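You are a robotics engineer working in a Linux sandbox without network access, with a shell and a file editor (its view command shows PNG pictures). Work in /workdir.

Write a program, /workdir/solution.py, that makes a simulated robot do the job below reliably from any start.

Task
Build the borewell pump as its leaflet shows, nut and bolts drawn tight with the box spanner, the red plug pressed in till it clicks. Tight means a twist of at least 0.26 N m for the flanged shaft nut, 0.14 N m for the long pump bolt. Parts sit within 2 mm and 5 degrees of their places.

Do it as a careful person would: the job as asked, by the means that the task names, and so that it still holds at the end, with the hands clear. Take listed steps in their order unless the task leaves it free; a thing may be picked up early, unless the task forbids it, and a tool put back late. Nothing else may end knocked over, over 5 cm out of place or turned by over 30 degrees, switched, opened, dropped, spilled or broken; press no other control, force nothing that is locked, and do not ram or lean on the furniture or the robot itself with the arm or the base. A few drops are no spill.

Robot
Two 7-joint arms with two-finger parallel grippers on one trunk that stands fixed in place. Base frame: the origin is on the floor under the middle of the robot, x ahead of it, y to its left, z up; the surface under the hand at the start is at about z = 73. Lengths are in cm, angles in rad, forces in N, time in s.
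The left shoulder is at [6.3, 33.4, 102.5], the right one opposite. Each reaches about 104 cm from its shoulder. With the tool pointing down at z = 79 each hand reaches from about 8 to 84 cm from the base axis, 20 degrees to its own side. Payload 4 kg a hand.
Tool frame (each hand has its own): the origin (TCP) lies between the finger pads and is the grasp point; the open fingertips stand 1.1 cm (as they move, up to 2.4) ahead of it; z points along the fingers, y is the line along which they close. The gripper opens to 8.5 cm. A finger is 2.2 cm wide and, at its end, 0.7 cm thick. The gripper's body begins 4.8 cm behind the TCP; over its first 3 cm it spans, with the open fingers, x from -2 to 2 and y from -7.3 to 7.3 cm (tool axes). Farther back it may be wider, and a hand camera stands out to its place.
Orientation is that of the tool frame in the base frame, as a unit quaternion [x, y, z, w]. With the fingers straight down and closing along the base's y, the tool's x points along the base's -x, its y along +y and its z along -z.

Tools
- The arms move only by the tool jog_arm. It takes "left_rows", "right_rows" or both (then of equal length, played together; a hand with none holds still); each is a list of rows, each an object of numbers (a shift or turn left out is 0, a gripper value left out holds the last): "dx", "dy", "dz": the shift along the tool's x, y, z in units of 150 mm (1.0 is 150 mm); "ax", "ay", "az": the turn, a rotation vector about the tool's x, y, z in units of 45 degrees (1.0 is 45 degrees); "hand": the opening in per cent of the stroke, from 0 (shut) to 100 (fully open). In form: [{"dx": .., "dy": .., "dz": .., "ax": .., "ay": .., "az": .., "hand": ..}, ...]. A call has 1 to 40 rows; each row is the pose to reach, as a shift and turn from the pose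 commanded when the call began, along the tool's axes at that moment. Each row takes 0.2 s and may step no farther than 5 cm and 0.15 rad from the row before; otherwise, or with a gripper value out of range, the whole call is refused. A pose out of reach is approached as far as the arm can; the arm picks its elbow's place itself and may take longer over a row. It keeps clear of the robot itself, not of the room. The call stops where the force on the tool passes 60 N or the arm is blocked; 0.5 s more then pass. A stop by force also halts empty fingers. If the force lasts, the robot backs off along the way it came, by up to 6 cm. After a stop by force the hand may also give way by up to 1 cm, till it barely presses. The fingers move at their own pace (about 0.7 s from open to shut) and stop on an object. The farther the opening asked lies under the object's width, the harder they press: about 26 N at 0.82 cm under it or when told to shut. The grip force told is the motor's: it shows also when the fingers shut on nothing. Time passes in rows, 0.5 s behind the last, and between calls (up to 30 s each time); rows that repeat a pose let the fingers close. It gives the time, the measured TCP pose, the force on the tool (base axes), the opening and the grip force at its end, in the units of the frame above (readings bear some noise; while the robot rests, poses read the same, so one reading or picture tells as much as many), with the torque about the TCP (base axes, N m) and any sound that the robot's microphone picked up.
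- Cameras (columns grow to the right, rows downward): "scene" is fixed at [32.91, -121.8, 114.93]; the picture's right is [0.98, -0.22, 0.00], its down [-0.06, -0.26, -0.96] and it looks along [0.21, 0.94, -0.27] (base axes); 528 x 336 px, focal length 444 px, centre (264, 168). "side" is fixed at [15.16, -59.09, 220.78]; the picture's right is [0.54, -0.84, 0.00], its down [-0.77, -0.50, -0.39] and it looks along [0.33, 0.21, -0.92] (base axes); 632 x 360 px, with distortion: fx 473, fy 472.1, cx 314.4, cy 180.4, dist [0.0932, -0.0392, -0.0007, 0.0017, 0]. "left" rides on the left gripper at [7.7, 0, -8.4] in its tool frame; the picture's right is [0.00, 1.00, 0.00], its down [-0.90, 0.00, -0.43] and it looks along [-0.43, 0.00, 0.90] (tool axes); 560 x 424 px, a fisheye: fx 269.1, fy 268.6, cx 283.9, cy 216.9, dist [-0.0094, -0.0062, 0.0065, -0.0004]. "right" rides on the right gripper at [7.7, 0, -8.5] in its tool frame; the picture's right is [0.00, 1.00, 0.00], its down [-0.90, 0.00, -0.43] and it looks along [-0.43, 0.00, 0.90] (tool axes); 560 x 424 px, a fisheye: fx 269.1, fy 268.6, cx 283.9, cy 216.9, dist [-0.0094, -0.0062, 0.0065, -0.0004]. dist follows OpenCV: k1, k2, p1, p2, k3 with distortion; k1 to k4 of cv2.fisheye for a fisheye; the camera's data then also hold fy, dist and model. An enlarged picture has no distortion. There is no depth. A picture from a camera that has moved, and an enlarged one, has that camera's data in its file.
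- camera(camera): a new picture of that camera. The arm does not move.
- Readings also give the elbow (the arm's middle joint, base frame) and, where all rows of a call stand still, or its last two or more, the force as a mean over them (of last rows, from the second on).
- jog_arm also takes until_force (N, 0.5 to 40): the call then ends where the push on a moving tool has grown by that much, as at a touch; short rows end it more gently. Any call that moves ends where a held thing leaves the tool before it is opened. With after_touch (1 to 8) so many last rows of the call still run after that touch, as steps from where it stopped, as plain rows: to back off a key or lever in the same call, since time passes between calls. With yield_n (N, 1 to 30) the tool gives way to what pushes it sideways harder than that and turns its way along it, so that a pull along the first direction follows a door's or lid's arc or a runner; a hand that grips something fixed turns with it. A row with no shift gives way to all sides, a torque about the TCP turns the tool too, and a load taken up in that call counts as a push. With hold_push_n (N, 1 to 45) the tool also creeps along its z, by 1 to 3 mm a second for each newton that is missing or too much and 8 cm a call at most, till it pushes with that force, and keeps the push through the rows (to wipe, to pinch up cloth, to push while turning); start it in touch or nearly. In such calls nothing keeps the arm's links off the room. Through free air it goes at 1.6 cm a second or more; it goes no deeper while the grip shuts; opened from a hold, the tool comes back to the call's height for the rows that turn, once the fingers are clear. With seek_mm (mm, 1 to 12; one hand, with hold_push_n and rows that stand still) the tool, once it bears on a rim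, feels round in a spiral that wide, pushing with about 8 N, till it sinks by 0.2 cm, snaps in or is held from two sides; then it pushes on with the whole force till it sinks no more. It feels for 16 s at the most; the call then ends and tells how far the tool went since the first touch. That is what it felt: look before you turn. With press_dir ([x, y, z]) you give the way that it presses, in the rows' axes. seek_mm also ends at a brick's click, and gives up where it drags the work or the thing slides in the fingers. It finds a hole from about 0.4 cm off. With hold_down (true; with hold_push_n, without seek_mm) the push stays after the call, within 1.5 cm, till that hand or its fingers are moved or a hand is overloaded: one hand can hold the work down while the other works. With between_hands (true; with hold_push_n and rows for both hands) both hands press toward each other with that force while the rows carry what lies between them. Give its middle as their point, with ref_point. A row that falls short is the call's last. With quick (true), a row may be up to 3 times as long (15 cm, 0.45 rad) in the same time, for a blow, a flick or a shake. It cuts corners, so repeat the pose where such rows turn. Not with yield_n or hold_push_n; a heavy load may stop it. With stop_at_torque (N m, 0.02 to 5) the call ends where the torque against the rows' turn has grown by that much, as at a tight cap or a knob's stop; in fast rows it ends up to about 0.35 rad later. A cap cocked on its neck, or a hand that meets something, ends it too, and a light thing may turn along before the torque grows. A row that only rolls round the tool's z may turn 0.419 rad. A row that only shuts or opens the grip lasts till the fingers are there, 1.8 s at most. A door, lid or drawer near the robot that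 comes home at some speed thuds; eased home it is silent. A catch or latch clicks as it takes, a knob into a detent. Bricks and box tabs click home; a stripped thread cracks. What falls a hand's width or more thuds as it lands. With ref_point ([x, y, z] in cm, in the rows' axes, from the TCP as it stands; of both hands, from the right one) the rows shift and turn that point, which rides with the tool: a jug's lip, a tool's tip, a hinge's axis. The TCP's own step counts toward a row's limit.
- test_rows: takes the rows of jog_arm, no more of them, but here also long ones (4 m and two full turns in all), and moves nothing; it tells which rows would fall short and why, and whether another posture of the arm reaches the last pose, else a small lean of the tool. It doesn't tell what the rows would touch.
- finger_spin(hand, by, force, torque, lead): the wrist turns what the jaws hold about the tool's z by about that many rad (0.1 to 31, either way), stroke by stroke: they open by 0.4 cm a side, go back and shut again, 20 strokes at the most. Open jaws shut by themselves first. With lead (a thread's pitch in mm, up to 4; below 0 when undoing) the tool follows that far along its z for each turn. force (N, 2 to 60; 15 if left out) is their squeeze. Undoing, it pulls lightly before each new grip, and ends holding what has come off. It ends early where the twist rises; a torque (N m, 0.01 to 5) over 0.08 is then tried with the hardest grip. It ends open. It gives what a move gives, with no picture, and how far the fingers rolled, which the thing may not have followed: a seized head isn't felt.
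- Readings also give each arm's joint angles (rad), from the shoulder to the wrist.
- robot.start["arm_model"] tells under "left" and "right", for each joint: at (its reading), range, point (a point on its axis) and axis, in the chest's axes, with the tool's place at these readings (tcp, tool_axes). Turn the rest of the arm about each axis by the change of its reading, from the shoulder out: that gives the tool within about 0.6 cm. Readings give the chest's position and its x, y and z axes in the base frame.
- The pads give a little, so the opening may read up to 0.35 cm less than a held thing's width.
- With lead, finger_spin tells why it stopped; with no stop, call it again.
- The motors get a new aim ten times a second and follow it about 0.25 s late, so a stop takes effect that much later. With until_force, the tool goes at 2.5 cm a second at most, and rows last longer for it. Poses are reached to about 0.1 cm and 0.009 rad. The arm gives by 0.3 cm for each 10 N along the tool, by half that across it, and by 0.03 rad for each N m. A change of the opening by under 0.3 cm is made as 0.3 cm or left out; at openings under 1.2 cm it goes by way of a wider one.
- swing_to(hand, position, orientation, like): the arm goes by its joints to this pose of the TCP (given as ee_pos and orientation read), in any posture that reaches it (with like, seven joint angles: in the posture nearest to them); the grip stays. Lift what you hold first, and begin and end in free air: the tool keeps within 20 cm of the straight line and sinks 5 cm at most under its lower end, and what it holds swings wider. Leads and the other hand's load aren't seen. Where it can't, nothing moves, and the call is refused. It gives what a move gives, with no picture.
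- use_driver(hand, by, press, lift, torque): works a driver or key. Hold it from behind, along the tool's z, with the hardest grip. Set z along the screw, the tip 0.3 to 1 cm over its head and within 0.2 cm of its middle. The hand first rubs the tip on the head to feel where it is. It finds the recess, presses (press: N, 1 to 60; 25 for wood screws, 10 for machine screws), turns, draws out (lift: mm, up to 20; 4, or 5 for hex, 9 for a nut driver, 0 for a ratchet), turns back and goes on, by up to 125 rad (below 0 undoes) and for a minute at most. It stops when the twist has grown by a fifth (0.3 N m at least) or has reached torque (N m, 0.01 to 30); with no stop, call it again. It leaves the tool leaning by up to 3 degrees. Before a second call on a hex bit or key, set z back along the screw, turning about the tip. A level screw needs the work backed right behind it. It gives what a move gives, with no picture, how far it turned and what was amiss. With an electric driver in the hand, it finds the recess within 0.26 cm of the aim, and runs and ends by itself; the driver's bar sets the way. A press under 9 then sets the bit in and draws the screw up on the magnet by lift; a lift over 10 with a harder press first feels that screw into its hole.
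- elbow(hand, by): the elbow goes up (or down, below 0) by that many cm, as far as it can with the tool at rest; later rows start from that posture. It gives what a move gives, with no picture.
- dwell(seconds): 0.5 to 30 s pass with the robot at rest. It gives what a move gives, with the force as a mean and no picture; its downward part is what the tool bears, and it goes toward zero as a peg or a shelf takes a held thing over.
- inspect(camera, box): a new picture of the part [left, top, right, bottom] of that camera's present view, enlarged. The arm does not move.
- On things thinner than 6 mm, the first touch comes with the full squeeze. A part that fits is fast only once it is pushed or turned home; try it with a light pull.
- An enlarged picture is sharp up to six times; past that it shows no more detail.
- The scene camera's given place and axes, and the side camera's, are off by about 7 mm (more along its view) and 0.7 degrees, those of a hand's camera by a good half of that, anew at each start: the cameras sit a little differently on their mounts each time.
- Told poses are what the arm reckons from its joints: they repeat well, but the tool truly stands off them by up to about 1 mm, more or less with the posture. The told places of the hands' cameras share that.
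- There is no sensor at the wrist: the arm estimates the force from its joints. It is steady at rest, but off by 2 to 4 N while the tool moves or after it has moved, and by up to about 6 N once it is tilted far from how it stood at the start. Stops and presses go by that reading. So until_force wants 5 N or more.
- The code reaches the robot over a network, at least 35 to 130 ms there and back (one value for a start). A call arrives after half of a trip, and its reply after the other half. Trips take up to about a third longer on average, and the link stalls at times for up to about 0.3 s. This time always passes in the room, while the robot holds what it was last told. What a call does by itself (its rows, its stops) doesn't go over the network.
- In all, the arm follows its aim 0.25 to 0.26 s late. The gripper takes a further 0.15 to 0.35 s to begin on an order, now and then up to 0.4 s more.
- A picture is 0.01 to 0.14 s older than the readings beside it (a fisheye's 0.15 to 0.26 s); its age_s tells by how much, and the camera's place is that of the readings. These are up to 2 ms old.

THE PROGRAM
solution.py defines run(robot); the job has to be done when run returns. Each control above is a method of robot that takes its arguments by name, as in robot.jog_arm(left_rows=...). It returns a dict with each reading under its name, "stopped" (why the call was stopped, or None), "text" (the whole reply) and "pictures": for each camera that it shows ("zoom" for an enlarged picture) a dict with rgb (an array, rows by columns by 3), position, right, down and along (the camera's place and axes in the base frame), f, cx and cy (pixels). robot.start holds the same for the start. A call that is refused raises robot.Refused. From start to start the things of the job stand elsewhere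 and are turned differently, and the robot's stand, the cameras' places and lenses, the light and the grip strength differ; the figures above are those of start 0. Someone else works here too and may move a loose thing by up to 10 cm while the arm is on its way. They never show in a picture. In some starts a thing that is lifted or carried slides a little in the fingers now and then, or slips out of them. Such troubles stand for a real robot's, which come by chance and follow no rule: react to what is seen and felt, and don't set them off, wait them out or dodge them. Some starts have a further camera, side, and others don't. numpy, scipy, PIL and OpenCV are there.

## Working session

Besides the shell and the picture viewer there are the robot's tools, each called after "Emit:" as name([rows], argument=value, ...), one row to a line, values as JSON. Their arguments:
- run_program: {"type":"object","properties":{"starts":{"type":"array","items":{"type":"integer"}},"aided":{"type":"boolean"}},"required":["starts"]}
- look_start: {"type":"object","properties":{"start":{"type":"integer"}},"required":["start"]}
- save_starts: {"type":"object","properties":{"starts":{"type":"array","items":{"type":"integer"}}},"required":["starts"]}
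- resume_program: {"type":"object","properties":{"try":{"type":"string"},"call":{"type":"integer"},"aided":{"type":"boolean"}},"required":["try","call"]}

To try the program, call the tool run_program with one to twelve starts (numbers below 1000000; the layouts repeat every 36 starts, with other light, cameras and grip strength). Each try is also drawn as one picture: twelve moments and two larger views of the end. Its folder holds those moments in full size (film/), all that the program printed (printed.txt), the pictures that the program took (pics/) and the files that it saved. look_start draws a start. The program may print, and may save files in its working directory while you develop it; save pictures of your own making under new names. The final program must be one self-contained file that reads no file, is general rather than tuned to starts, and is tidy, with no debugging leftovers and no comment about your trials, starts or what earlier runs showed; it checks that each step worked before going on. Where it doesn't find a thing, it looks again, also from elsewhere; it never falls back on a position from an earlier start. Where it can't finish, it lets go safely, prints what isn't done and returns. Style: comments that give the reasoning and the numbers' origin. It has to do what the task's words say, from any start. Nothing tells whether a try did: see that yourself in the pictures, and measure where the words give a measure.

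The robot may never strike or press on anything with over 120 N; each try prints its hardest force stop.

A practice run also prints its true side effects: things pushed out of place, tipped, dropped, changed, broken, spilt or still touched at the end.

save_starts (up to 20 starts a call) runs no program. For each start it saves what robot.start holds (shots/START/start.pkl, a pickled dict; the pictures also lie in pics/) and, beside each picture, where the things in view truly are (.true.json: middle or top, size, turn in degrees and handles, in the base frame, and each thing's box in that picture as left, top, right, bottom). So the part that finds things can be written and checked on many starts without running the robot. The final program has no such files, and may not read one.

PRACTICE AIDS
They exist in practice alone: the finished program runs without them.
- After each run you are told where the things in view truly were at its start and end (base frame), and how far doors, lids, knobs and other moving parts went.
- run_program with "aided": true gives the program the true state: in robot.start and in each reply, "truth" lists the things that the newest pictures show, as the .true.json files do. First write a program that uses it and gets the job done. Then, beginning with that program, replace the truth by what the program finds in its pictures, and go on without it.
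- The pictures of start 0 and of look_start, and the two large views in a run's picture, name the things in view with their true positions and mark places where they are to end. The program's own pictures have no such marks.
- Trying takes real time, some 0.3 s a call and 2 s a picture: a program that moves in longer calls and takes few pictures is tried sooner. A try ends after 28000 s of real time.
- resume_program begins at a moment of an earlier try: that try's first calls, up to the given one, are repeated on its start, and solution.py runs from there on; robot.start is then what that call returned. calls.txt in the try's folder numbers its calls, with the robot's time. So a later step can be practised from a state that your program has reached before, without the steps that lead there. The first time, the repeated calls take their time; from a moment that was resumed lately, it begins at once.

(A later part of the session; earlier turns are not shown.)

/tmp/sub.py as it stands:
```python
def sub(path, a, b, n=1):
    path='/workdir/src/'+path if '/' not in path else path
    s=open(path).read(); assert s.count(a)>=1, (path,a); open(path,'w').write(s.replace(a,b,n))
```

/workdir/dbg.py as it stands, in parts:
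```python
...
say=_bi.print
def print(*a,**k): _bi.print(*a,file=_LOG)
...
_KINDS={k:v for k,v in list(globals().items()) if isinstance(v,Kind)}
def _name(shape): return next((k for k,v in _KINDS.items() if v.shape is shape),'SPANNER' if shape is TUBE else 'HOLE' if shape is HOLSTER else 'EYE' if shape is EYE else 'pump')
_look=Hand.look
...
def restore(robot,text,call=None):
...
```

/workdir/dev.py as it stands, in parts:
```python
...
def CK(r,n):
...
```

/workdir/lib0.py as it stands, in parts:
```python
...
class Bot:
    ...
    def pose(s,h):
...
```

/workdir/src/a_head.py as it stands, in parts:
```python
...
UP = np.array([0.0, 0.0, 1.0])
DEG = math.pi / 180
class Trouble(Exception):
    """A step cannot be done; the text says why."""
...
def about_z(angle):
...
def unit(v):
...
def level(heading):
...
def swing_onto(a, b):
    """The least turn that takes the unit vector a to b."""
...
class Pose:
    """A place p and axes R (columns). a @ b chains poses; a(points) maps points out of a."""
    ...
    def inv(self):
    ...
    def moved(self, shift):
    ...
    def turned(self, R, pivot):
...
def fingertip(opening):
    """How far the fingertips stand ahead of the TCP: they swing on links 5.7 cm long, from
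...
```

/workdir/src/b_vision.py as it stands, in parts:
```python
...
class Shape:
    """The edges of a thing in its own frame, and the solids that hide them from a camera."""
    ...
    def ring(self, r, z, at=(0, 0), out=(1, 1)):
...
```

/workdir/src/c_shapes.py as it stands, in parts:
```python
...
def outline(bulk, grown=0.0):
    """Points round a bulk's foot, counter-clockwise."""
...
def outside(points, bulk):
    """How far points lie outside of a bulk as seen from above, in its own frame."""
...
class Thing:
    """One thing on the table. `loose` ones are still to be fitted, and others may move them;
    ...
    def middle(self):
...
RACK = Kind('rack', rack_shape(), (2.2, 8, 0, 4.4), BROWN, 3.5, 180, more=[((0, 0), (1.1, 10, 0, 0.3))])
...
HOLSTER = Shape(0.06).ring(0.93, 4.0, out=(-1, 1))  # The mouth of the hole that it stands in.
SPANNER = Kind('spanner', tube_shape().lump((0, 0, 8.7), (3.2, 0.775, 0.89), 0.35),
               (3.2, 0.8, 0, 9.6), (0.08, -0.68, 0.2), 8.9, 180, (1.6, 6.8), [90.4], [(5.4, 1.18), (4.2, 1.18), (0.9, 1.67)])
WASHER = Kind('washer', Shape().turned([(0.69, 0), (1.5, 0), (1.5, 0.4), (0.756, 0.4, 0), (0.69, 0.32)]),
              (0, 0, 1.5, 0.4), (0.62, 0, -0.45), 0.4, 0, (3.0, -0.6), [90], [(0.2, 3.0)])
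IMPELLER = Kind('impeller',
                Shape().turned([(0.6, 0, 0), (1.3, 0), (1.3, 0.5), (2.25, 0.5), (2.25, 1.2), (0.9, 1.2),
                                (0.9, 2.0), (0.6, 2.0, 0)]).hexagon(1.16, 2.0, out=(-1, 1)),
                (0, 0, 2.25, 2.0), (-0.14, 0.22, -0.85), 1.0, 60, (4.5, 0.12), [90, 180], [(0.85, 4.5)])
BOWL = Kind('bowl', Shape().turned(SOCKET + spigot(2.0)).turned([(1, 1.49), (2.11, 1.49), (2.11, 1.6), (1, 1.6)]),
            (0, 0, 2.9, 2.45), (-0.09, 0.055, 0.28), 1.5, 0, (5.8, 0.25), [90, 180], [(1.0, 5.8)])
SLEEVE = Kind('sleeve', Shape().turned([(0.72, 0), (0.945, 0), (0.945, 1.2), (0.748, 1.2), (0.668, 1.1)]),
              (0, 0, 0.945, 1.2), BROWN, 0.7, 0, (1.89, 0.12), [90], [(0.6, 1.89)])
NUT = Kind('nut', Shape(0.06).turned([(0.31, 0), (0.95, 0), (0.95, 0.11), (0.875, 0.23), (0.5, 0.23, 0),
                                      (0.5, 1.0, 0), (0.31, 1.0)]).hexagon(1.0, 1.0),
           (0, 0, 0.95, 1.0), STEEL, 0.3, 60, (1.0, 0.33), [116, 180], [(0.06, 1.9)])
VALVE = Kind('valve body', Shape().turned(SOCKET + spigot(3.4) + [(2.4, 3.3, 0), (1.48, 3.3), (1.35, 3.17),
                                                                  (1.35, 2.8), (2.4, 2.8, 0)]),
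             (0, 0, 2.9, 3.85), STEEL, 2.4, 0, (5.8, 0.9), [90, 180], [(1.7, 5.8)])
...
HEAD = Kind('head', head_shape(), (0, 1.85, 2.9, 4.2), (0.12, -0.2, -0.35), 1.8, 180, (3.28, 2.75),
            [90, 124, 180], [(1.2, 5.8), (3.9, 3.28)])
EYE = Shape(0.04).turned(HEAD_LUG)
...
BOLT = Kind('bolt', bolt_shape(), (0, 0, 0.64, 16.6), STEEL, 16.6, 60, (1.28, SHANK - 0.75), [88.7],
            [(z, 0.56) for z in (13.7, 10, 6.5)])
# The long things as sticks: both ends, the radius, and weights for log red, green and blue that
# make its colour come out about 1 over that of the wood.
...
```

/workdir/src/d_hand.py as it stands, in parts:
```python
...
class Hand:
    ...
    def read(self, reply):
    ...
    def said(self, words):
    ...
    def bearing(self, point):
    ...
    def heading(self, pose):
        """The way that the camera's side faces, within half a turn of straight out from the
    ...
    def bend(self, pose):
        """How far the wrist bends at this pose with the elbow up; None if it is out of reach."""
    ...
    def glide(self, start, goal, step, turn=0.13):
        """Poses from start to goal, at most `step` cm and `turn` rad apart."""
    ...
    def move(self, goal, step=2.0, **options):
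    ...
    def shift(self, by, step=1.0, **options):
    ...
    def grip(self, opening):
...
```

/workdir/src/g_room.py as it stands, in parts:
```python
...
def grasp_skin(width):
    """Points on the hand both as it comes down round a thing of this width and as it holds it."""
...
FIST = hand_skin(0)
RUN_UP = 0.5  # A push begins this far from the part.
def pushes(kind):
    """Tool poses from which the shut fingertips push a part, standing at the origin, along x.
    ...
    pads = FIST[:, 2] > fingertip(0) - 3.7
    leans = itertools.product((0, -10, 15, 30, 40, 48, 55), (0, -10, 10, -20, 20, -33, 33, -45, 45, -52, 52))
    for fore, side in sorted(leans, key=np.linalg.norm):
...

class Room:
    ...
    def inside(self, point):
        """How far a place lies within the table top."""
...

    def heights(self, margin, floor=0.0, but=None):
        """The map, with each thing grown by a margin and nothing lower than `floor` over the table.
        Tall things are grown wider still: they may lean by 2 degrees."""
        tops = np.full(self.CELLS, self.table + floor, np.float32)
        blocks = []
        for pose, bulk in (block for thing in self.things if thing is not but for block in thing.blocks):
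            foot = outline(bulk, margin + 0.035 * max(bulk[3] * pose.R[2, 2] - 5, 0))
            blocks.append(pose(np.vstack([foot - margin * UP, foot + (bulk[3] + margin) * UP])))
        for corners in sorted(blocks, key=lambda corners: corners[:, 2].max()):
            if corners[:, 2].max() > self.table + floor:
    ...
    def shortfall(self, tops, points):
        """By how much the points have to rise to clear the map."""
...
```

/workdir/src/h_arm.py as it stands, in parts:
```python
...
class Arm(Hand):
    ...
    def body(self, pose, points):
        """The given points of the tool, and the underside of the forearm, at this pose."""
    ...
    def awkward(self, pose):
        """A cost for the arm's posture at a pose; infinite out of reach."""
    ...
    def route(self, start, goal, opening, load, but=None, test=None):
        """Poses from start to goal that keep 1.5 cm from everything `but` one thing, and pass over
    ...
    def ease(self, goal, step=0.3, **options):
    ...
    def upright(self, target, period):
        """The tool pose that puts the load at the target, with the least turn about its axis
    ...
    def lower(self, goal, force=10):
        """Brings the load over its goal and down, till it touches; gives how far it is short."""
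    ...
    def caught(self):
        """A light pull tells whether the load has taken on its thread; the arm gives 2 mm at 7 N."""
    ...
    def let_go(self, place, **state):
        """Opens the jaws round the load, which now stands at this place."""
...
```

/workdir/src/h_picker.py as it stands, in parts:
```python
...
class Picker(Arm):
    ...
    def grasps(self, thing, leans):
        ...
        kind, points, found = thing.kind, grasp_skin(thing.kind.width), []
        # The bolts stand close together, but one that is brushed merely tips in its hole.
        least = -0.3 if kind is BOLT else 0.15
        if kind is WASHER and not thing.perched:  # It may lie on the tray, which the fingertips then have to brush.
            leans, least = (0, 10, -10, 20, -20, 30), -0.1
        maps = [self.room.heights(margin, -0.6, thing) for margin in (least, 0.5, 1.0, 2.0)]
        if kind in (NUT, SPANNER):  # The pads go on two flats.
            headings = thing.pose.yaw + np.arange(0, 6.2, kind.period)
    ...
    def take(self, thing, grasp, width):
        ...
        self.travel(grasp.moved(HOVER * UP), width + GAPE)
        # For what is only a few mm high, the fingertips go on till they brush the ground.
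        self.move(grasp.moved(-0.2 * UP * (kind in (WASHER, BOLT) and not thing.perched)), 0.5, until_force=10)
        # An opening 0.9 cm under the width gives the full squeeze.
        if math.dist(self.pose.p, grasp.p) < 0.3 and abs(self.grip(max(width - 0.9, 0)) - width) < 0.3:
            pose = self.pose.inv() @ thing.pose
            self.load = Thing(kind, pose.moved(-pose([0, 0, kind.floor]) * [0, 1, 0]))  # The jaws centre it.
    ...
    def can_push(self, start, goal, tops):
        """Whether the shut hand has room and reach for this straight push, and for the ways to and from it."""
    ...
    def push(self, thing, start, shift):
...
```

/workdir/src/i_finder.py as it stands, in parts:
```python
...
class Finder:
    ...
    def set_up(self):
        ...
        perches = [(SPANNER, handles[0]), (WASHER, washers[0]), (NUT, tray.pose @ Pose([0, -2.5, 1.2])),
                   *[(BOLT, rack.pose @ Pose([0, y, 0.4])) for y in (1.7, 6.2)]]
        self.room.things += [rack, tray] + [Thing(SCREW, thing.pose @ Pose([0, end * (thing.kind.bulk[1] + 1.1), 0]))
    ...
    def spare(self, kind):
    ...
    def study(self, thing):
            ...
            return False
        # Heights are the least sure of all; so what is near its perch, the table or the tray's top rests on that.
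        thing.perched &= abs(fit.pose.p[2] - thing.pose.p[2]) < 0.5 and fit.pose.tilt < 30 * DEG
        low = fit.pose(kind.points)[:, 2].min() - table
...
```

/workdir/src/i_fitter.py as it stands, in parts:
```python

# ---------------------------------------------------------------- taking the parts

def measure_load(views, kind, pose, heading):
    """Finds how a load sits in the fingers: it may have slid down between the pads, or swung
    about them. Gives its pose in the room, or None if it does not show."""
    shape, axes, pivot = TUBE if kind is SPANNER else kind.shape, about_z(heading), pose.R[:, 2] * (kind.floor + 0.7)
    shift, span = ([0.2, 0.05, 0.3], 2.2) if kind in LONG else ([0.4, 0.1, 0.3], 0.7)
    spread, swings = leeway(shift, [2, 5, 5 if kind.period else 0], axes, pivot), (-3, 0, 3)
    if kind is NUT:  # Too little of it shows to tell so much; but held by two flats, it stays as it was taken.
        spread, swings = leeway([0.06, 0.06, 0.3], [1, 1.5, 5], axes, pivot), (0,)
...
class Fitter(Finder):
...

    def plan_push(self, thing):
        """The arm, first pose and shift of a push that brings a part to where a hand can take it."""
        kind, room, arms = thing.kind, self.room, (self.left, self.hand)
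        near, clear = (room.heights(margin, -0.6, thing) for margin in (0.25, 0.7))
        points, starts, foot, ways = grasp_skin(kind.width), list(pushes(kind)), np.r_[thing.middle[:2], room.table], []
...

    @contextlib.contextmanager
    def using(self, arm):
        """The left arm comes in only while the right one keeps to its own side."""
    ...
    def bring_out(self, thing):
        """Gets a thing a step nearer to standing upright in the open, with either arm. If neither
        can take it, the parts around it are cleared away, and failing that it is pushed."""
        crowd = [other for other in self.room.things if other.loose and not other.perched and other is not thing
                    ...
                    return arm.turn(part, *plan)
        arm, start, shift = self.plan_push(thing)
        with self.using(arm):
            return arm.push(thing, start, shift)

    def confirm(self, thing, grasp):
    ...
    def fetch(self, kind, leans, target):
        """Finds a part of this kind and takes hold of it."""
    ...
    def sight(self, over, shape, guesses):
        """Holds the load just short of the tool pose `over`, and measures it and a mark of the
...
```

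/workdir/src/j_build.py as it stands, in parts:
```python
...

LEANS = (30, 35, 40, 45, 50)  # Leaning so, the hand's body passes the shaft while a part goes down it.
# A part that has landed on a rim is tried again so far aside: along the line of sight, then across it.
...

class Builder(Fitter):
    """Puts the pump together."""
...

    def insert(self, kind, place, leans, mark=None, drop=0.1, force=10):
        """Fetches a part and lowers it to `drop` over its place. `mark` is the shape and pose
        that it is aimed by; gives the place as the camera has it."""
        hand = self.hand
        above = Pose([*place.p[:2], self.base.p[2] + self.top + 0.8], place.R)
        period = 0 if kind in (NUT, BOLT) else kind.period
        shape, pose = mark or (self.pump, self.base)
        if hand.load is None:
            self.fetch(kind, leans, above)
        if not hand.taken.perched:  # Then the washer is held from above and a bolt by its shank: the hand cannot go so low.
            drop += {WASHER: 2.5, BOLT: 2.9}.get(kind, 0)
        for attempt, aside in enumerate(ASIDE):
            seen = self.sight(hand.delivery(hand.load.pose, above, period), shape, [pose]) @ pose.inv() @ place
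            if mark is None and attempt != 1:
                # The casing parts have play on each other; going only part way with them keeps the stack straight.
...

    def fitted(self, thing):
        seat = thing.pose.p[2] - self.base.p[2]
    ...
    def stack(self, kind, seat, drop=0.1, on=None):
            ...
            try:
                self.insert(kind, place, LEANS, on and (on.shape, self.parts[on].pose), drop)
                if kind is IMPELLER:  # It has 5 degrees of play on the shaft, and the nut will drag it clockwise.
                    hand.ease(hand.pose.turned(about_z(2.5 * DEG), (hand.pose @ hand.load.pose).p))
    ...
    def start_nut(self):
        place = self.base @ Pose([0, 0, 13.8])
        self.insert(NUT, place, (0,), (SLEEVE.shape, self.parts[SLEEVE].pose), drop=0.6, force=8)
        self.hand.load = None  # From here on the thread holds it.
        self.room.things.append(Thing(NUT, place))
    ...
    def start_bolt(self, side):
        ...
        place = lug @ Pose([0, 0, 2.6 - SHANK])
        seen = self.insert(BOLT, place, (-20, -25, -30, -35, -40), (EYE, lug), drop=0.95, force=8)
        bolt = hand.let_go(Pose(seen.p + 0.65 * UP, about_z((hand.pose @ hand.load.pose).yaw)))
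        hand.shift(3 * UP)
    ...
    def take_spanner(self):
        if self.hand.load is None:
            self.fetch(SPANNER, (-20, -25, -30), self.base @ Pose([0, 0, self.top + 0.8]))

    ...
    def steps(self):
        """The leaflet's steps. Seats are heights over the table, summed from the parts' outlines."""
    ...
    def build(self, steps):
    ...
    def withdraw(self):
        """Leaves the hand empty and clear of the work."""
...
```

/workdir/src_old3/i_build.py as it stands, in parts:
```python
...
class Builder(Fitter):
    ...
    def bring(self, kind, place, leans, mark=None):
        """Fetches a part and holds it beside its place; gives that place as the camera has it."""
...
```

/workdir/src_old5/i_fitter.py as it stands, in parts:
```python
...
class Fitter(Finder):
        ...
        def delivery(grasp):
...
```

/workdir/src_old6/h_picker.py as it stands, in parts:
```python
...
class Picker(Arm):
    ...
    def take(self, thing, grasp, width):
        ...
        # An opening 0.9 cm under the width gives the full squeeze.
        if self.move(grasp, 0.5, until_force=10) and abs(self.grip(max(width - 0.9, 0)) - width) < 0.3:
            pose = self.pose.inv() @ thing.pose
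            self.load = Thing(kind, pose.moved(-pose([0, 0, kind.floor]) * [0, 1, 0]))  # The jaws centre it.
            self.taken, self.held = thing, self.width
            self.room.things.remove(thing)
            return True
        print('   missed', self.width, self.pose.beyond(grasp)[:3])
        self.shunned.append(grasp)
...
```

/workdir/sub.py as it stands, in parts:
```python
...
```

```bash
cd /workdir && python3 - <<'E'
from sub import sub
sub('j_build.py',"""        hand = self.hand
        for _ in range(6):
            hand.read(self.robot.finger_spin(hand=hand.side, by=31, lead=1.0, torque=0.05))
            hand.pose = hand.measured
            print('   z', hand.pose.p)
            if hand.said('twist'):
                return
            if hand.said('nothing'):
                break
        raise Trouble('the thread does not take')
""","""        hand, start, turns = self.hand, self.hand.pose.p, 0
        for _ in range(6):
            turns += hand.read(self.robot.finger_spin(hand=hand.side, by=31, lead=1.0, torque=0.05))['fingers rolled'] / (2 * math.pi)
            hand.pose = hand.measured
            print('   z', hand.pose.p)
            if hand.said('twist'):
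                return
            # The wrist creeps up from stroke to stroke, so it is set back onto the head; that has 6 mm to go in all.
            if hand.width < 1.5:
                hand.grip(1.7)
            hand.move(Pose(start - min(0.1 * turns, 0.6) * UP, hand.pose.R), 0.3, until_force=8)
        raise Trouble('the thread does not take')
""")
sub('h_picker.py',"""        self.move(grasp.moved(-0.2 * UP * (kind in (WASHER, BOLT) and not thing.perched)), 0.5, until_force=10)
        # An opening 0.9 cm under the width gives the full squeeze.
        if math.dist(self.pose.p, grasp.p) < 0.3 and abs(self.grip(max(width - 0.9, 0)) - width) < 0.3:
""","""        self.move(grasp, 0.5, until_force=10)
        there = math.dist(self.pose.p, grasp.p) < 0.3
        if there and kind in (WASHER, BOLT) and not thing.perched:
            self.shift(-0.7 * UP, 0.1, until_force=6)
        # An opening 0.9 cm under the width gives the full squeeze.
        if there and abs(self.grip(max(width - 0.9, 0)) - width) < 0.3:
""")
sub('h_picker.py',"""        # For what is only a few mm high, the fingertips go on till they brush the ground.
""","")
sub('h_picker.py',"""            self.shift(-0.7 * UP, 0.1, until_force=6)
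""","""            self.shift(-0.7 * UP, 0.1, until_force=6)  # These are so low that the fingertips have to touch the ground.
""")
sub('i_finder.py',"""        # Heights are the least sure of all; so what is near its perch, the table or the tray's top rests on that.
""","""        if fit.pose.tilt < 6 * DEG and kind is not BOLT:  # So slight a tilt is the fit's own error.
            fit.pose = fit.pose.turned(swing_onto(fit.pose.R[:, 2], UP), middle)
        # Heights are the least sure of all; so what is near its perch, the table or the tray's top rests on that.
""")
E
cat t11.py rs.sh ex8.py; ls runs/059_start11/ck* runs/059_start12/ck* runs/059_start16/ck*| tr '\n' ' '
```

```text
exec(open('/workdir/t5.py').read().split("if __name__")[0])
f=offline(0)
C=((SLEEVE,79.2,6.7),(IMPELLER,76.7,13.9),(SLEEVE,89,3.1),(POPPET,84.2,-.4),(IMPELLER,81.2,-.1),(POPPET,77.5,10.9),(SLEEVE,77.4,1.2),(IMPELLER,79.1,10.3),(IMPELLER,80.7,7.8),(IMPELLER,82.4,2.1),(IMPELLER,87.3,8),(SLEEVE,81.7,-1),(IMPELLER,79,-1),(SLEEVE,77,-3),(SLEEVE,91,-2),(IMPELLER,86,-2),(POPPET,78,2),(IMPELLER,78.5,3))
if len(sys.argv)>1: C=[C[int(i)] for i in sys.argv[1:]]
for kind,x,y in C:
    scene(f,-27.3,80.1); th=Thing(kind,Pose([x,y,73]),True); f.room.things.append(th); print(kind.name,x,y)
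    for it in range(4):
        t=time.time()
        if f.hand.plan_grasp(th,LEANS,b@Pose([0,0,15.5])): break
        sp=f.open_spots(th)
        if f.hand.plan_turn(th,sp) or f.left.plan_turn(th,sp): break
        try: arm,st,sh=f.plan_push(th)
        except Trouble as e: print('   TROUBLE'); break
        th.pose=th.pose.moved(sh-RUN_UP*unit(sh))
    print('     %.1f s'%(time.time()-t))
#!/bin/bash
# rs.sh RUN CALL extra.py : builds a solution that resumes from that checkpoint
cd /workdir; d=$(ls -d runs/$(printf %03d ${1%%.*})_*$( [[ $1 == *.* ]] && echo start${1##*.}) | head -1)
echo "_CK='$(cat $d/ck$2.txt)'" > /tmp/ck.py; ./mk.sh dbg.py /tmp/ck.py $3; echo $d

@guarded
def run(robot):
    f=restore(robot,_CK); f.hand.load=None; f.dropped=set(f.wanted)
    f.take_stock(Survey(f.tour(),f.room.table))
    f.build(f.steps()[2:]); f.withdraw(); say('DONE')
runs/059_start11/ck108.txt runs/059_start11/ck128.txt runs/059_start11/ck155.txt runs/059_start11/ck175.txt runs/059_start11/ck202.txt runs/059_start11/ck222.txt runs/059_start11/ck241.txt runs/059_start11/ck318.txt runs/059_start11/ck337.txt runs/059_start11/ck7.txt runs/059_start11/ck76.txt runs/059_start12/ck4.txt runs/059_start12/ck73.txt runs/059_start16/ck105.txt runs/059_start16/ck125.txt runs/059_start16/ck144.txt runs/059_start16/ck164.txt runs/059_start16/ck183.txt runs/059_start16/ck203.txt runs/059_start16/ck222.txt runs/059_start16/ck276.txt runs/059_start16/ck355.txt runs/059_start16/ck374.txt runs/059_start16/ck399.txt runs/059_start16/ck4.txt runs/059_start16/ck440.txt runs/059_start16/ck481.txt runs/059_start16/ck500.txt runs/059_start16/ck519.txt runs/059_start16/ck538.txt runs/059_start16/ck73.txt 
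```

```bash
cd /workdir && cat t5.py | cut -c1-220 | head -24; python3 - <<'E'
from sub import sub
sub('g_room.py',"(0, -10, 15, 30, 40, 48, 55), (0, -10, 10, -20, 20, -33, 33, -45, 45, -52, 52)","(0, -12, 15, -25, 30, -38, 40, 48, 55), (0, -10, 10, -20, 20, -33, 33, -45, 45, -52, 52)")
E
timeout 560 python3 t11.py 6 12 13 16 17 2>&1 | cut -c1-170
```

```text
exec(open('/workdir/dev.py').read())
class R_:
    class Refused(Exception): pass
def offline(k):
    r=R_(); r.start=L('/workdir/shots/%d/start'%k); f=Builder(r)
    f.room.edge=np.float32([[20,-90],[96,-90],[96,40],[20,40]]).reshape(-1,1,2)
    f.hand.pose=f.hand.station(0,50,42)
    return f
b=Pose([57.5,-25,73]); rack=b@Pose([14.52,23.53,0])
def scene(f,ly=-27,lx=79.3):
    f.base=b; f.rack=rack
    f.room.things=[Thing(BASE,b),Thing(RACK,rack),Thing(TRAY,b@Pose([6.2,19,0])),Thing(LEAFLET,Pose([lx,ly,73])),Thing(SPANNER,rack@Pose([0,-4.6,0.4],about_z(0)),True)]+[Thing(BOLT,rack@Pose([0,y,.4]),True) for y in (1.7
if __name__=='__main__':
    f=offline(0); scene(f)
    for th in f.room.things[4:]:
        t=time.time(); g=f.plan_grasp(th,(-20,-25,-30,-35,-40),b@Pose([0,4,21])); print(th.kind.name,g is not None,time.time()-t)
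    class Stop(Exception): pass
    def tr(*a): raise Stop
    f.hand.travel=tr; f.left.travel=tr
    for kind,x,y in ((SLEEVE,79.2,6.7),(IMPELLER,76.7,13.9),(SLEEVE,89,3.1),(POPPET,84.2,-.4),(IMPELLER,81.2,-.1),(POPPET,77.5,10.9),(SLEEVE,77.4,1.2),(SLEEVE,75,14.8),(IMPELLER,79.1,10.3),(IMPELLER,80.7,7.8),(IMPELLER,8
        scene(f); th=Thing(kind,Pose([x,y,73]),True); f.room.things.append(th); t=time.time()
        g=f.plan_grasp(th,LEANS,b@Pose([0,0,15.5])); t1=time.time()
        if g is None:
            try: f.plan_push(th)
sleeve 77.4 1.2
   TROUBLE
     12.3 s
impeller 79 -1
   push left impeller [79. -1. 73.] 150 3 [ 0.195 -0.741 -0.642] [ 0.663 -0.383  0.643] False 79
   TROUBLE
     10.1 s
sleeve 77 -3
   TROUBLE
     8.3 s
poppet 78 2
   push left poppet [78.  2. 73.] 260 3 [ 0.066 -0.627 -0.776] [ 0.988 -0.066  0.137] False 75
   TROUBLE
     8.0 s
impeller 78.5 3
   push left impeller [78.5  3.  73. ] 270 3 [ 0.174 -0.606 -0.776] [0.985 0.107 0.137] True 56
   push left impeller [78.5 -0.  73. ] 230 3 [ 0.085 -0.746 -0.661] [ 0.858 -0.282  0.429] False 79
   TROUBLE
     6.4 s
```

```bash
cd /workdir && cat > /tmp/q.py <<'E'
exec(open('/workdir/dev.py').read())
f=CK('59.11',337); room=f.room
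for t in room.things:
    if t.pose.p[0]>66: print(t.kind.name,t.pose.p.round(1),round(t.pose.yaw/DEG),end='; ')
print()
th=[t for t in room.things if t.kind is SLEEVE][0]
rng=np.random.default_rng(0)
Rs=[R for R in Rotation.random(30000,rng).as_matrix() if R[2,2]<-0.45]
pads=FIST[:,2]>fingertip(0)-3.7
def test(label,tops):
  for off in ((0,2.2),(0,-2.2),(0,0),(2.2,0),(-1,2),(1.5,1.5)):
    for arm in (f.left,f.hand):
        ok=[]
        for R in Rs:
            z=FIST@R[2]
            if not pads[z.argmin()]: continue
            p=Pose(th.pose.p+np.r_[off,0.3 if off!=(0,0) else 1.2]-R@[0,0,fingertip(0)]*[1,1,0]-z.min()*UP,R)
            if (arm.bend(p) or 0)>0.3 and abs(arm.heading(p)-arm.bearing(p.p))<150*DEG and room.shortfall(tops,arm.body(p,FIST))<=0: ok.append(R)
        print(label,off,arm.side,len(ok),[(R[:,2].round(2).tolist(),R[:,0].round(1).tolist()) for R in ok[:2]])
test('map',room.heights(0.25,-0.6,th))
keep=room.things; room.things=[t for t in keep if t.kind is not BOLT]
test('nobolt',room.heights(0.25,-0.6,th))
E
python3 /tmp/q.py | cut -c1-200
```

```text
leaflet [ 78.8 -30.7  73.1] 3; rack [72.  -1.5 73.1] 0; screw [ 72.  -10.6  73.1] 0; screw [72.   7.6 73.1] 0; spanner [72.  -6.2 73.5] 3; bolt [72.   0.2 73.5] 0; bolt [72.   4.7 73.5] 0; valve body 
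map (0, 2.2) left 98 [([0.03, -0.77, -0.64], [-0.7, -0.4, 0.5]), ([0.17, -0.7, -0.69], [0.8, 0.5, -0.3])]
map (0, 2.2) right 0 []
map (0, -2.2) left 10 [([-0.0, -0.77, -0.64], [0.9, -0.3, 0.3]), ([0.03, -0.81, -0.59], [0.9, -0.2, 0.4])]
map (0, -2.2) right 0 []
map (0, 0) left 35 [([-0.0, -0.77, -0.64], [0.9, -0.3, 0.3]), ([0.04, -0.62, -0.78], [1.0, -0.2, 0.2])]
map (0, 0) right 0 []
map (2.2, 0) left 62 [([0.09, -0.81, -0.58], [0.1, -0.6, 0.8]), ([0.13, -0.69, -0.71], [0.7, 0.5, -0.4])]
map (2.2, 0) right 0 []
map (-1, 2) left 37 [([-0.05, -0.78, -0.63], [0.8, 0.3, -0.5]), ([-0.03, -0.81, -0.58], [1.0, 0.1, -0.2])]
map (-1, 2) right 0 []
map (1.5, 1.5) left 125 [([0.09, -0.81, -0.58], [0.1, -0.6, 0.8]), ([0.33, -0.66, -0.68], [-0.9, -0.4, -0.1])]
map (1.5, 1.5) right 0 []
nobolt (0, 2.2) left 172 [([0.13, -0.61, -0.78], [0.9, 0.4, -0.2]), ([0.03, -0.77, -0.64], [-0.7, -0.4, 0.5])]
nobolt (0, 2.2) right 8 [([0.2, 0.22, -0.95], [1.0, 0.2, 0.2]), ([0.22, 0.16, -0.96], [0.9, 0.3, 0.3])]
nobolt (0, -2.2) left 65 [([0.13, -0.59, -0.79], [1.0, -0.1, 0.2]), ([0.13, -0.71, -0.69], [0.9, -0.2, 0.4])]
nobolt (0, -2.2) right 0 []
nobolt (0, 0) left 210 [([0.04, -0.54, -0.84], [0.3, -0.8, 0.5]), ([0.29, -0.11, -0.95], [0.9, 0.2, 0.3])]
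nobolt (0, 0) right 20 [([0.24, 0.06, -0.97], [0.9, 0.4, 0.2]), ([0.37, -0.06, -0.93], [0.9, 0.1, 0.4])]
nobolt (2.2, 0) left 442 [([0.13, -0.61, -0.78], [0.9, 0.4, -0.2]), ([0.23, -0.26, -0.94], [0.9, 0.4, 0.1])]
nobolt (2.2, 0) right 54 [([0.6, -0.21, -0.78], [0.8, 0.0, 0.6]), ([0.28, 0.1, -0.95], [0.8, 0.5, 0.3])]
nobolt (-1, 2) left 50 [([-0.05, -0.78, -0.63], [0.8, 0.3, -0.5]), ([-0.03, -0.81, -0.58], [1.0, 0.1, -0.2])]
nobolt (-1, 2) right 0 []
nobolt (1.5, 1.5) left 486 [([0.04, -0.54, -0.84], [0.3, -0.8, 0.5]), ([0.13, -0.61, -0.78], [0.9, 0.4, -0.2])]
nobolt (1.5, 1.5) right 71 [([0.42, 0.01, -0.91], [0.9, -0.3, 0.4]), ([0.61, 0.1, -0.79], [0.8, -0.1, 0.6])]
```

```bash
cd /workdir && python3 - <<'E'
from sub import sub
sub('g_room.py',"(0, -12, 15, -25, 30, -38, 40, 48, 55)","(0, -12, 15, -25, 30, -38, 40, -48, 48, 55)")
E
timeout 560 python3 t11.py 6 12 13 16 17 2>&1 | cut -c1-170; cat > /tmp/q.py <<'E'
exec(open('/workdir/dev.py').read())
for k in (SLEEVE,IMPELLER):
  S=list(pushes(k)); print(len(S))
  print(sorted(set((round(math.degrees(math.atan2(-s.R[0,2],-s.R[2,2]))),int(np.abs(s.R[0,:2]).argmax())) for s in S if abs(s.R[1,2])<0.01)))
E
python3 /tmp/q.py
```

```text
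sleeve 77.4 1.2
   TROUBLE
     16.1 s
impeller 79 -1
   push left impeller [79. -1. 73.] 240 3 [ 0.16  -0.812 -0.561] [ 0.929 -0.069  0.364] False 75
   TROUBLE
     7.8 s
sleeve 77 -3
   TROUBLE
     12.6 s
poppet 78 2
   push left poppet [78.  2. 73.] 290 3 [ 0.087 -0.747 -0.659] [-0.97  -0.216  0.116] True 54
   push left poppet [79.026 -0.819 73.   ] 230 3 [ 0.085 -0.746 -0.661] [ 0.858 -0.282  0.429] True 61
   TROUBLE
     5.5 s
impeller 78.5 3
   push left impeller [78.5  3.  73. ] 310 7 [ 0.187 -0.755 -0.629] [ 0.883  0.409 -0.229] False 13
   turn left impeller tilt 0 -> 0 lean 40 -> 40 head -65 turn 90 at [53.054 -3.612] drop 0.0
     0.7 s
321
[(-48, 0), (-48, 1), (-38, 0), (-38, 1), (-25, 0), (-25, 1), (-12, 0), (-12, 1), (0, 0), (0, 1), (15, 0), (15, 1), (30, 0), (30, 1), (40, 0), (40, 1), (48, 0), (55, 0)]
284
[(-48, 0), (-48, 1), (-38, 0), (-38, 1), (-25, 0), (-25, 1), (-12, 0), (-12, 1), (0, 0), (0, 1), (15, 0), (15, 1), (30, 0), (30, 1), (40, 0), (48, 0)]
```

```bash
cd /workdir && cat > /tmp/q.py <<'E'
exec(open('/workdir/dev.py').read())
f=CK('59.11',337); room=f.room
th=[t for t in room.things if t.kind is SLEEVE][0]; print(th.pose.p)
near=room.heights(0.25,-0.6,th); arm=f.left; foot=np.r_[th.middle[:2],room.table]
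S=list(pushes(SLEEVE))
for h in range(260,341,10):
    c=[0,0,0,0,0]
    for s in S:
        st=Pose(foot,about_z(h*DEG))@s; g=st.moved(5.5*level(h*DEG))
        if not all((arm.bend(p) or 0)>0.3 and abs(arm.heading(p)-arm.bearing(p.p))<150*DEG for p in (st,g)): continue
        c[0]+=1
        if room.shortfall(near,arm.body(st,FIST))>0: continue
        c[1]+=1
        if any(room.shortfall(near,arm.body(p,FIST))>0 for p in arm.glide(st,g,1.5)): continue
        c[2]+=1
        c[3]+=bool(arm.route(arm.berth,st,0,None)); c[4]+=bool(arm.route(g,arm.berth,0,None))
    print(h,c)
t=time.time()
try: f.plan_push(th)
except Trouble as e: print(e)
print(time.time()-t)
E
python3 /tmp/q.py
```

```text
[77.6    1.4   73.062]
260 [79, 5, 0, 0, 0]
270 [77, 3, 0, 0, 0]
280 [90, 4, 0, 0, 0]
290 [80, 4, 0, 0, 0]
300 [76, 2, 0, 0, 0]
310 [64, 0, 0, 0, 0]
320 [54, 0, 0, 0, 0]
330 [54, 0, 0, 0, 0]
340 [53, 0, 0, 0, 0]
   push left sleeve [77.6    1.4   73.062] 260 3 [ 0.044 -0.751 -0.659] [ 0.992 -0.044  0.116] False 76
13.20358395576477
```

```bash
cd /workdir && python3 - <<'E'
from sub import sub
sub('g_room.py','''    def heights(self, margin, floor=0.0, but=None):
        """The map, with each thing grown by a margin and nothing lower than `floor` over the table.
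        Tall things are grown wider still: they may lean by 2 degrees."""
        tops = np.full(self.CELLS, self.table + floor, np.float32)
        blocks = []
        for pose, bulk in (block for thing in self.things if thing is not but for block in thing.blocks):
            foot = outline(bulk, margin + 0.035 * max(bulk[3] * pose.R[2, 2] - 5, 0))
            blocks.append(pose(np.vstack([foot - margin * UP, foot + (bulk[3] + margin) * UP])))
''','''    def heights(self, margin, floor=0.0, but=None, brush=0.0):
        """The map, with each thing grown by a margin and nothing lower than `floor` over the table.
        Tall things are grown wider still: they may lean by 2 degrees. The bolts in the rack are
        made thinner by `brush`: one that is brushed merely tips in its hole."""
        tops = np.full(self.CELLS, self.table + floor, np.float32)
        blocks = []
        for thing in (thing for thing in self.things if thing is not but):
            for pose, bulk in thing.blocks:
                grown = margin + 0.035 * max(bulk[3] * pose.R[2, 2] - 5, 0) - brush * (thing.kind is BOLT and thing.perched)
                foot = outline(bulk, grown)
                blocks.append(pose(np.vstack([foot - margin * UP, foot + (bulk[3] + margin) * UP])))
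''')
sub('h_picker.py',"""        # The bolts stand close together, but one that is brushed merely tips in its hole.
        least = -0.3 if kind is BOLT else 0.15
""","""        least = 0.15
""")
sub('h_picker.py',"""        maps = [self.room.heights(margin, -0.6, thing) for margin in (least, 0.5, 1.0, 2.0)]
""","""        maps = [self.room.heights(least, -0.6, thing, brush=0.45 * (kind is BOLT)),
                *(self.room.heights(margin, -0.6, thing) for margin in (0.5, 1.0, 2.0))]
""")
sub('i_fitter.py',"near, clear = (room.heights(margin, -0.6, thing) for margin in (0.25, 0.7))","near, clear = room.heights(0.25, -0.6, thing, brush=0.9), room.heights(0.7, -0.6, thing)")
E
sed -i 's/room.heights(0.25,-0.6,th)/room.heights(0.25,-0.6,th,0.9)/' /tmp/q.py; python3 /tmp/q.py;  timeout 500 python3 t11.py 6 12 13 16 2>&1 | cut -c1-170
```

```text
[77.6    1.4   73.062]
260 [79, 5, 0, 0, 0]
270 [77, 6, 0, 0, 0]
280 [90, 4, 0, 0, 0]
290 [80, 4, 0, 0, 0]
300 [76, 2, 1, 1, 1]
310 [64, 0, 0, 0, 0]
320 [54, 0, 0, 0, 0]
330 [54, 0, 0, 0, 0]
340 [53, 0, 0, 0, 0]
   push left sleeve [77.6    1.4   73.062] 280 3 [ 0.129 -0.732 -0.669] [-0.985 -0.174 -0.   ] False 72
12.101326942443848
sleeve 77.4 1.2
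   TROUBLE
     13.7 s
impeller 79 -1
   push left impeller [79. -1. 73.] 240 3 [ 0.16  -0.812 -0.561] [ 0.929 -0.069  0.364] False 75
   TROUBLE
     6.9 s
sleeve 77 -3
   TROUBLE
     10.9 s
poppet 78 2
   push left poppet [78.  2. 73.] 290 3 [ 0.087 -0.747 -0.659] [-0.97  -0.216  0.116] True 54
   push left poppet [79.026 -0.819 73.   ] 230 3 [ 0.085 -0.746 -0.661] [ 0.858 -0.282  0.429] True 61
   TROUBLE
     5.5 s
```

```bash
cd /workdir && python3 - <<'E'
from sub import sub
s=open('src/i_fitter.py').read()
a=s.index('    def plan_push(self, thing):'); b=s.index('    @contextlib.contextmanager')
s=s[:a]+'''    def ways_out(self, thing):
        """The straight shifts along the table that are open to a part, each with a cost; that is
        under STUCK for those that end where a hand can take it."""
        kind, room, ways = thing.kind, self.room, []
        maps, points = [room.heights(margin, -0.6, thing) for margin in (0.25, 0.7)], grasp_skin(kind.width)
        for heading in np.arange(0, 360, 10) * DEG:
            ends = []
            for length in range(3, 20, 2):
                end = Thing(kind, Pose(np.r_[thing.middle[:2], room.table] + length * level(heading)))
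                if room.shortfall(maps[0], end.pose(outline(kind.bulk, -0.4))) > 0 or room.inside(end.pose.p) < 4:
                    break
                grasps = [(arm, grasp_at(end, arm.bearing(end.pose.p) + turn * DEG * arm.inward, 45 * DEG))
                          for arm in (self.left, self.hand) for turn in range(-20, 61, 10)]
                count = sum(room.shortfall(tops, arm.body(grasp, points)) <= 0 for arm, grasp in grasps
                            if arm.awkward(grasp.moved(HOVER * UP)) < math.inf for tops in maps)
                # Where no single shift will do, the next best is one out of the rack's lee.
                lee = max(10 - outside(self.rack.inv()(end.pose.p), RACK.bulk), 0)
                ends.append((length + (-3 * min(count, 5) if count else STUCK + 4 * lee), length))
            ways += [(cost, length * level(heading)) for cost, length in sorted(ends)[:2]]
        return sorted(ways, key=lambda way: way[0])

    def plan_push(self, thing, ways):
        """The arm, first pose and shift of a push along one of these ways, or None."""
        room, starts = self.room, list(pushes(thing.kind))
        maps = (0, room.heights(0.7, -0.6, thing)), (15, room.heights(0.25, -0.6, thing, brush=0.45))
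        tries = [(cost + extra, shift, tops) for cost, shift in ways for extra, tops in maps]
        for _, shift, tops in sorted(tries, key=lambda way: way[0]):
            foot = Pose([*thing.middle[:2], room.table], about_z(math.atan2(shift[1], shift[0])))
            shift = shift + RUN_UP * unit(shift)
            for start, arm in itertools.product(starts, (self.left, self.hand)):
                if arm.can_push(foot @ start, (foot @ start).moved(shift), tops):
                    print('   push', arm.side, thing.kind.name, thing.pose.p, shift, (foot @ start).R[:, 2], tops is maps[0][1], '%.0f' % _)
                    return arm, foot @ start, shift
        return None

    def fish(self, thing, ways):
        """Draws a part out of a corner that no hand gets into, with a bolt's tip in its bore.
        The bolt goes back into the rack."""
        hand, kind = self.hand, thing.kind
        ends = ((shift, max(thing.pose, thing.pose.moved(shift), key=lambda end: math.dist(end.p, hand.shoulder))) for _, shift in ways)
        shift, far = next((end for end in ends if any(hand.plan_grasp(bolt, BOLT_LEANS, end[1]) for bolt in self.spare(BOLT))), (0, None))
        if far is None:
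            thing.misses += 1
            return
        print('   fish', kind.name, thing.pose.p, shift)
        self.fetch(BOLT, BOLT_LEANS, far)
        over = hand.delivery(hand.load.pose, far, 0).moved(thing.pose.p - far.p + (kind.height + 0.8) * UP)
        thing.pose = self.insert(thing.pose, over, (kind.shape, thing.pose), 0.35)
        start = hand.pose
        hand.ease(start.moved(shift), 0.5, until_force=10)
        thing.pose, thing.begun = thing.pose.moved(hand.pose.p - start.p), True
        home = max((self.rack @ hole for hole in BOLT_HOLES),
                   key=lambda hole: min((math.dist(hole.p, bolt.pose.p) for bolt in self.spare(BOLT)), default=0))
        self.insert(home, hand.delivery(hand.load.pose, home.moved(4.8 * UP), 0), (BOLT_HOLE, home), 0.3)
        hand.let_go(home, loose=True, perched=True)

'''+s[b:]
open('src/i_fitter.py','w').write(s)
sub('i_fitter.py',"""        arm, start, shift = self.plan_push(thing)
        with self.using(arm):
            return arm.push(thing, start, shift)
""","""        ways, bored = self.ways_out(thing), thing.kind in BORED and not thing.tipped
        plan = self.plan_push(thing, [way for way in ways if way[0] < STUCK or not bored])
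        if plan:
            with self.using(plan[0]) as arm:
                arm.push(thing, *plan[1:])
        elif bored:
            self.fish(thing, ways)
        else:
            thing.misses += 1
""")
sub('i_fitter.py',"the parts around it are cleared away, and failing that it is pushed.","the parts around it are cleared away; failing that it is pushed or drawn out.")
sub('i_fitter.py',"""# ---------------------------------------------------------------- taking the parts
""","""# ---------------------------------------------------------------- taking the parts

LEANS = (30, 35, 40, 45, 50)  # Leaning so, the hand's body passes the shaft while a part goes down it.
BOLT_LEANS = (-20, -25, -30, -35, -40)  # Leaning so, the camera sees past the fingers to a long thing's tip.
# A part that has landed on a rim is tried again so far aside: along the line of sight, then across it.
ASIDE = ((0, 0, 0), (0, 0, 0), (0.12, 0, 0), (-0.12, 0, 0), (0, 0.12, 0), (0, -0.12, 0))
STUCK = 30

""")
s=open('src/i_fitter.py').read()
s+='''
    def insert(self, place, over, mark, drop, trust=1.0):
        """Lowers the load from the tool pose `over` to `drop` above its place. It is aimed by a
        `mark`, a shape and its pose; of the sideways shift that the camera finds for that, the
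        share `trust` is followed. Gives the place as the camera has it."""
        hand, kind, (shape, pose) = self.hand, self.hand.load.kind, mark
        threaded = kind in (NUT, BOLT)
        for attempt, aside in enumerate(ASIDE):
            seen = self.sight(over, shape, [pose]) @ pose.inv() @ place
            if attempt != 1:
                seen = seen.moved((1 - trust) * (place.p - seen.p) * [1, 1, 0])
            goal = hand.upright(seen.moved(drop * UP + about_z(hand.heading(hand.pose)) @ aside), 0 if threaded else kind.period)
            if hand.lower(goal, 8 if threaded else 10) < 0.25 or (threaded and hand.caught()):
                return seen
            over = goal.moved((over.p[2] - goal.p[2]) * UP)
        raise Trouble(f'the {kind.name} does not go down')
'''
open('src/i_fitter.py','w').write(s)

s=open('src/j_build.py').read()
a=s.index('LEANS = (30'); b=s.index('class Builder')
s=s[:a]+s[b:]
a=s.index('    def insert('); b=s.index('    def fitted(')
s=s[:a]+'''    def bring(self, kind, place, leans):
        """Fetches a part, and gives the tool pose that holds it over its place, just clear of the pump."""
        hand, above = self.hand, Pose([*place.p[:2], self.base.p[2] + self.top + 0.8], place.R)
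        if hand.load is None:
            self.fetch(kind, leans, above)
        return hand.delivery(hand.load.pose, above, 0 if kind in (NUT, BOLT) else kind.period)

'''+s[b:]
open('src/j_build.py','w').write(s)
sub('j_build.py',"""                self.insert(kind, place, LEANS, on and (on.shape, self.parts[on].pose), drop)
""","""                over = self.bring(kind, place, LEANS)
                # A washer from the table is held from above, so the hand cannot take it so far down the shaft.
                high = drop + 2.5 * (kind is WASHER and not hand.taken.perched)
                if on:
                    self.insert(place, over, (on.shape, self.parts[on].pose), high)
                else:  # The casing parts have play on each other; going only part way with them keeps the stack straight.
                    self.insert(place, over, (self.pump, self.base), high, trust=0.6)
""")
sub('j_build.py',"""        self.insert(NUT, place, (0,), (SLEEVE.shape, self.parts[SLEEVE].pose), drop=0.6, force=8)
""","""        self.insert(place, self.bring(NUT, place, (0,)), (SLEEVE.shape, self.parts[SLEEVE].pose), 0.6)
""")
sub('j_build.py',"""        seen = self.insert(BOLT, place, (-20, -25, -30, -35, -40), (EYE, lug), drop=0.95, force=8)
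""","""        over = self.bring(BOLT, place, BOLT_LEANS)
        # A bolt from the table is held by its shank, so it has to be let go higher up.
        seen = self.insert(place, over, (EYE, lug), 0.95 if hand.taken.perched else 3.85)
""")
sub('j_build.py',"self.fetch(SPANNER, (-20, -25, -30),","self.fetch(SPANNER, BOLT_LEANS[:3],")
sub('c_shapes.py',"""# The long things as sticks""","""BOLT_HOLES = [Pose([0, y, 0.4]) for y in (1.7, 6.2)]  # Where the bolts stand in the rack.
BOLT_HOLE = Shape(0.03).ring(0.38, 4.0, out=(-1, 1))
BORED = (IMPELLER, BOWL, SLEEVE, VALVE, HEAD)  # These have a bore that takes a bolt's tip.
# The long things as sticks""")
sub('i_finder.py',"*[(BOLT, rack.pose @ Pose([0, y, 0.4])) for y in (1.7, 6.2)]]","*[(BOLT, rack.pose @ hole) for hole in BOLT_HOLES]]")
s=open('dbg.py').read()
s=s.replace("'HOLE' if shape is HOLSTER else","'HOLE' if shape in(HOLSTER,BOLT_HOLE) else")
open('dbg.py','w').write(s)
E
cat > ex14.py <<'E'

@guarded
def run(robot):
    f=restore(robot,_CK); f.hand.load=None
    f.build(f.steps()[_A:_B]); f.withdraw(); say('DONE')
E
echo "_A,_B=11,13" > /tmp/ab.py; ./rs.sh 59.11 337 "/tmp/ab.py ex14.py"; grep "^==" runs/059_start11/log.txt | tail -2
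```

```text
2258 solution.py
runs/059_start11
== impeller 4 at call 318 t 633
== bowl 4 at call 337 t 664
```

```bash
cd /workdir && python3 - <<'E'
from sub import sub
sub('i_fitter.py',"""        threaded = kind in (NUT, BOLT)
        for attempt""","""        threaded, above = kind in (NUT, BOLT), over @ hand.load.pose
        period = 0 if threaded else kind.period
        for attempt""")
sub('i_fitter.py',"""@ aside), 0 if threaded else kind.period)""","""@ aside), period)""")
sub('i_fitter.py',"""            over = goal.moved((over.p[2] - goal.p[2]) * UP)
""","""            over = hand.upright(above, period)
""")
E
./rs.sh 59.11 337 "/tmp/ab.py ex14.py"
```

```text
2259 solution.py
runs/059_start11
```

Emit:
resume_program(try="059_start11", call=337)

```text
start 11: the program ran to its end; ended at 1149 s after 130 calls; force stops 0; side effects: none; picture: runs/060_start11/film.png
truly, at the start (base frame, cm): fibre thrust washer middle [63.7, -3.8, 74.7], turned -90.0 degrees; black stage impeller middle [63.0, 10.7, 74.0], turned -70.0 degrees; cream diffuser bowl middle [58.8, -36.6, 74.2], turned 176.0 degrees; black stage impeller middle [30.8, 1.5, 74.0], turned 109.0 degrees; cream diffuser bowl middle [67.6, -33.9, 74.2], turned 147.0 degrees; black stage impeller middle [31.4, -23.8, 74.0], turned -104.0 degrees; cream diffuser bowl middle [40.3, -47.6, 74.2], turned 71.0 degrees; black stage impeller middle [51.7, -3.7, 74.0], turned 105.0 degrees; cream diffuser bowl middle [54.3, -53.6, 74.2], turned 19.0 degrees; bronze shaft sleeve middle [77.4, 1.2, 73.6], turned -35.0 degrees; grey valve body middle [68.9, -17.0, 74.9], turned 90.0 degrees; blue valve poppet middle [63.0, 18.0, 74.3], turned -8.0 degrees; brass discharge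 head middle [57.9, -71.0, 75.1], turned -13.0 degrees; flanged shaft nut middle [63.7, -8.5, 74.7], turned -90.0 degrees; long pump bolt middle [71.8, 4.5, 81.7], turned -90.0 degrees; long pump bolt middle [72.2, 0.4, 81.7], turned -90.0 degrees
truly, at the end (base frame, cm): fibre thrust washer middle [57.5, -25.0, 77.4], turned -80.0 degrees; black stage impeller middle [57.5, -25.0, 84.6], turned -31.0 degrees; cream diffuser bowl middle [57.5, -24.9, 82.8], turned -170.0 degrees; black stage impeller middle [57.5, -25.0, 80.6], turned 91.0 degrees; cream diffuser bowl middle [57.5, -24.9, 84.8], turned 146.0 degrees; black stage impeller middle [57.5, -25.0, 78.6], turned -152.0 degrees; cream diffuser bowl middle [57.5, -24.9, 78.8], turned 101.0 degrees; black stage impeller middle [57.5, -25.0, 82.6], turned 89.0 degrees; cream diffuser bowl middle [57.5, -24.9, 80.8], turned 49.0 degrees; bronze shaft sleeve middle [57.5, -25.0, 86.2], turned -118.0 degrees; grey valve body middle [68.9, -17.0, 74.9], turned 90.0 degrees; blue valve poppet middle [63.0, 18.0, 74.3], turned -8.0 degrees; brass discharge head middle [57.9, -71.0, 75.1], turned -13.0 degrees; flanged shaft nut middle [57.5, -25.0, 87.3], turned -72.0 degrees; long pump bolt middle [71.8, 4.5, 81.7], turned -90.0 degrees; long pump bolt middle [72.0, 0.2, 81.7], turned -120.0 degrees
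DONE
```

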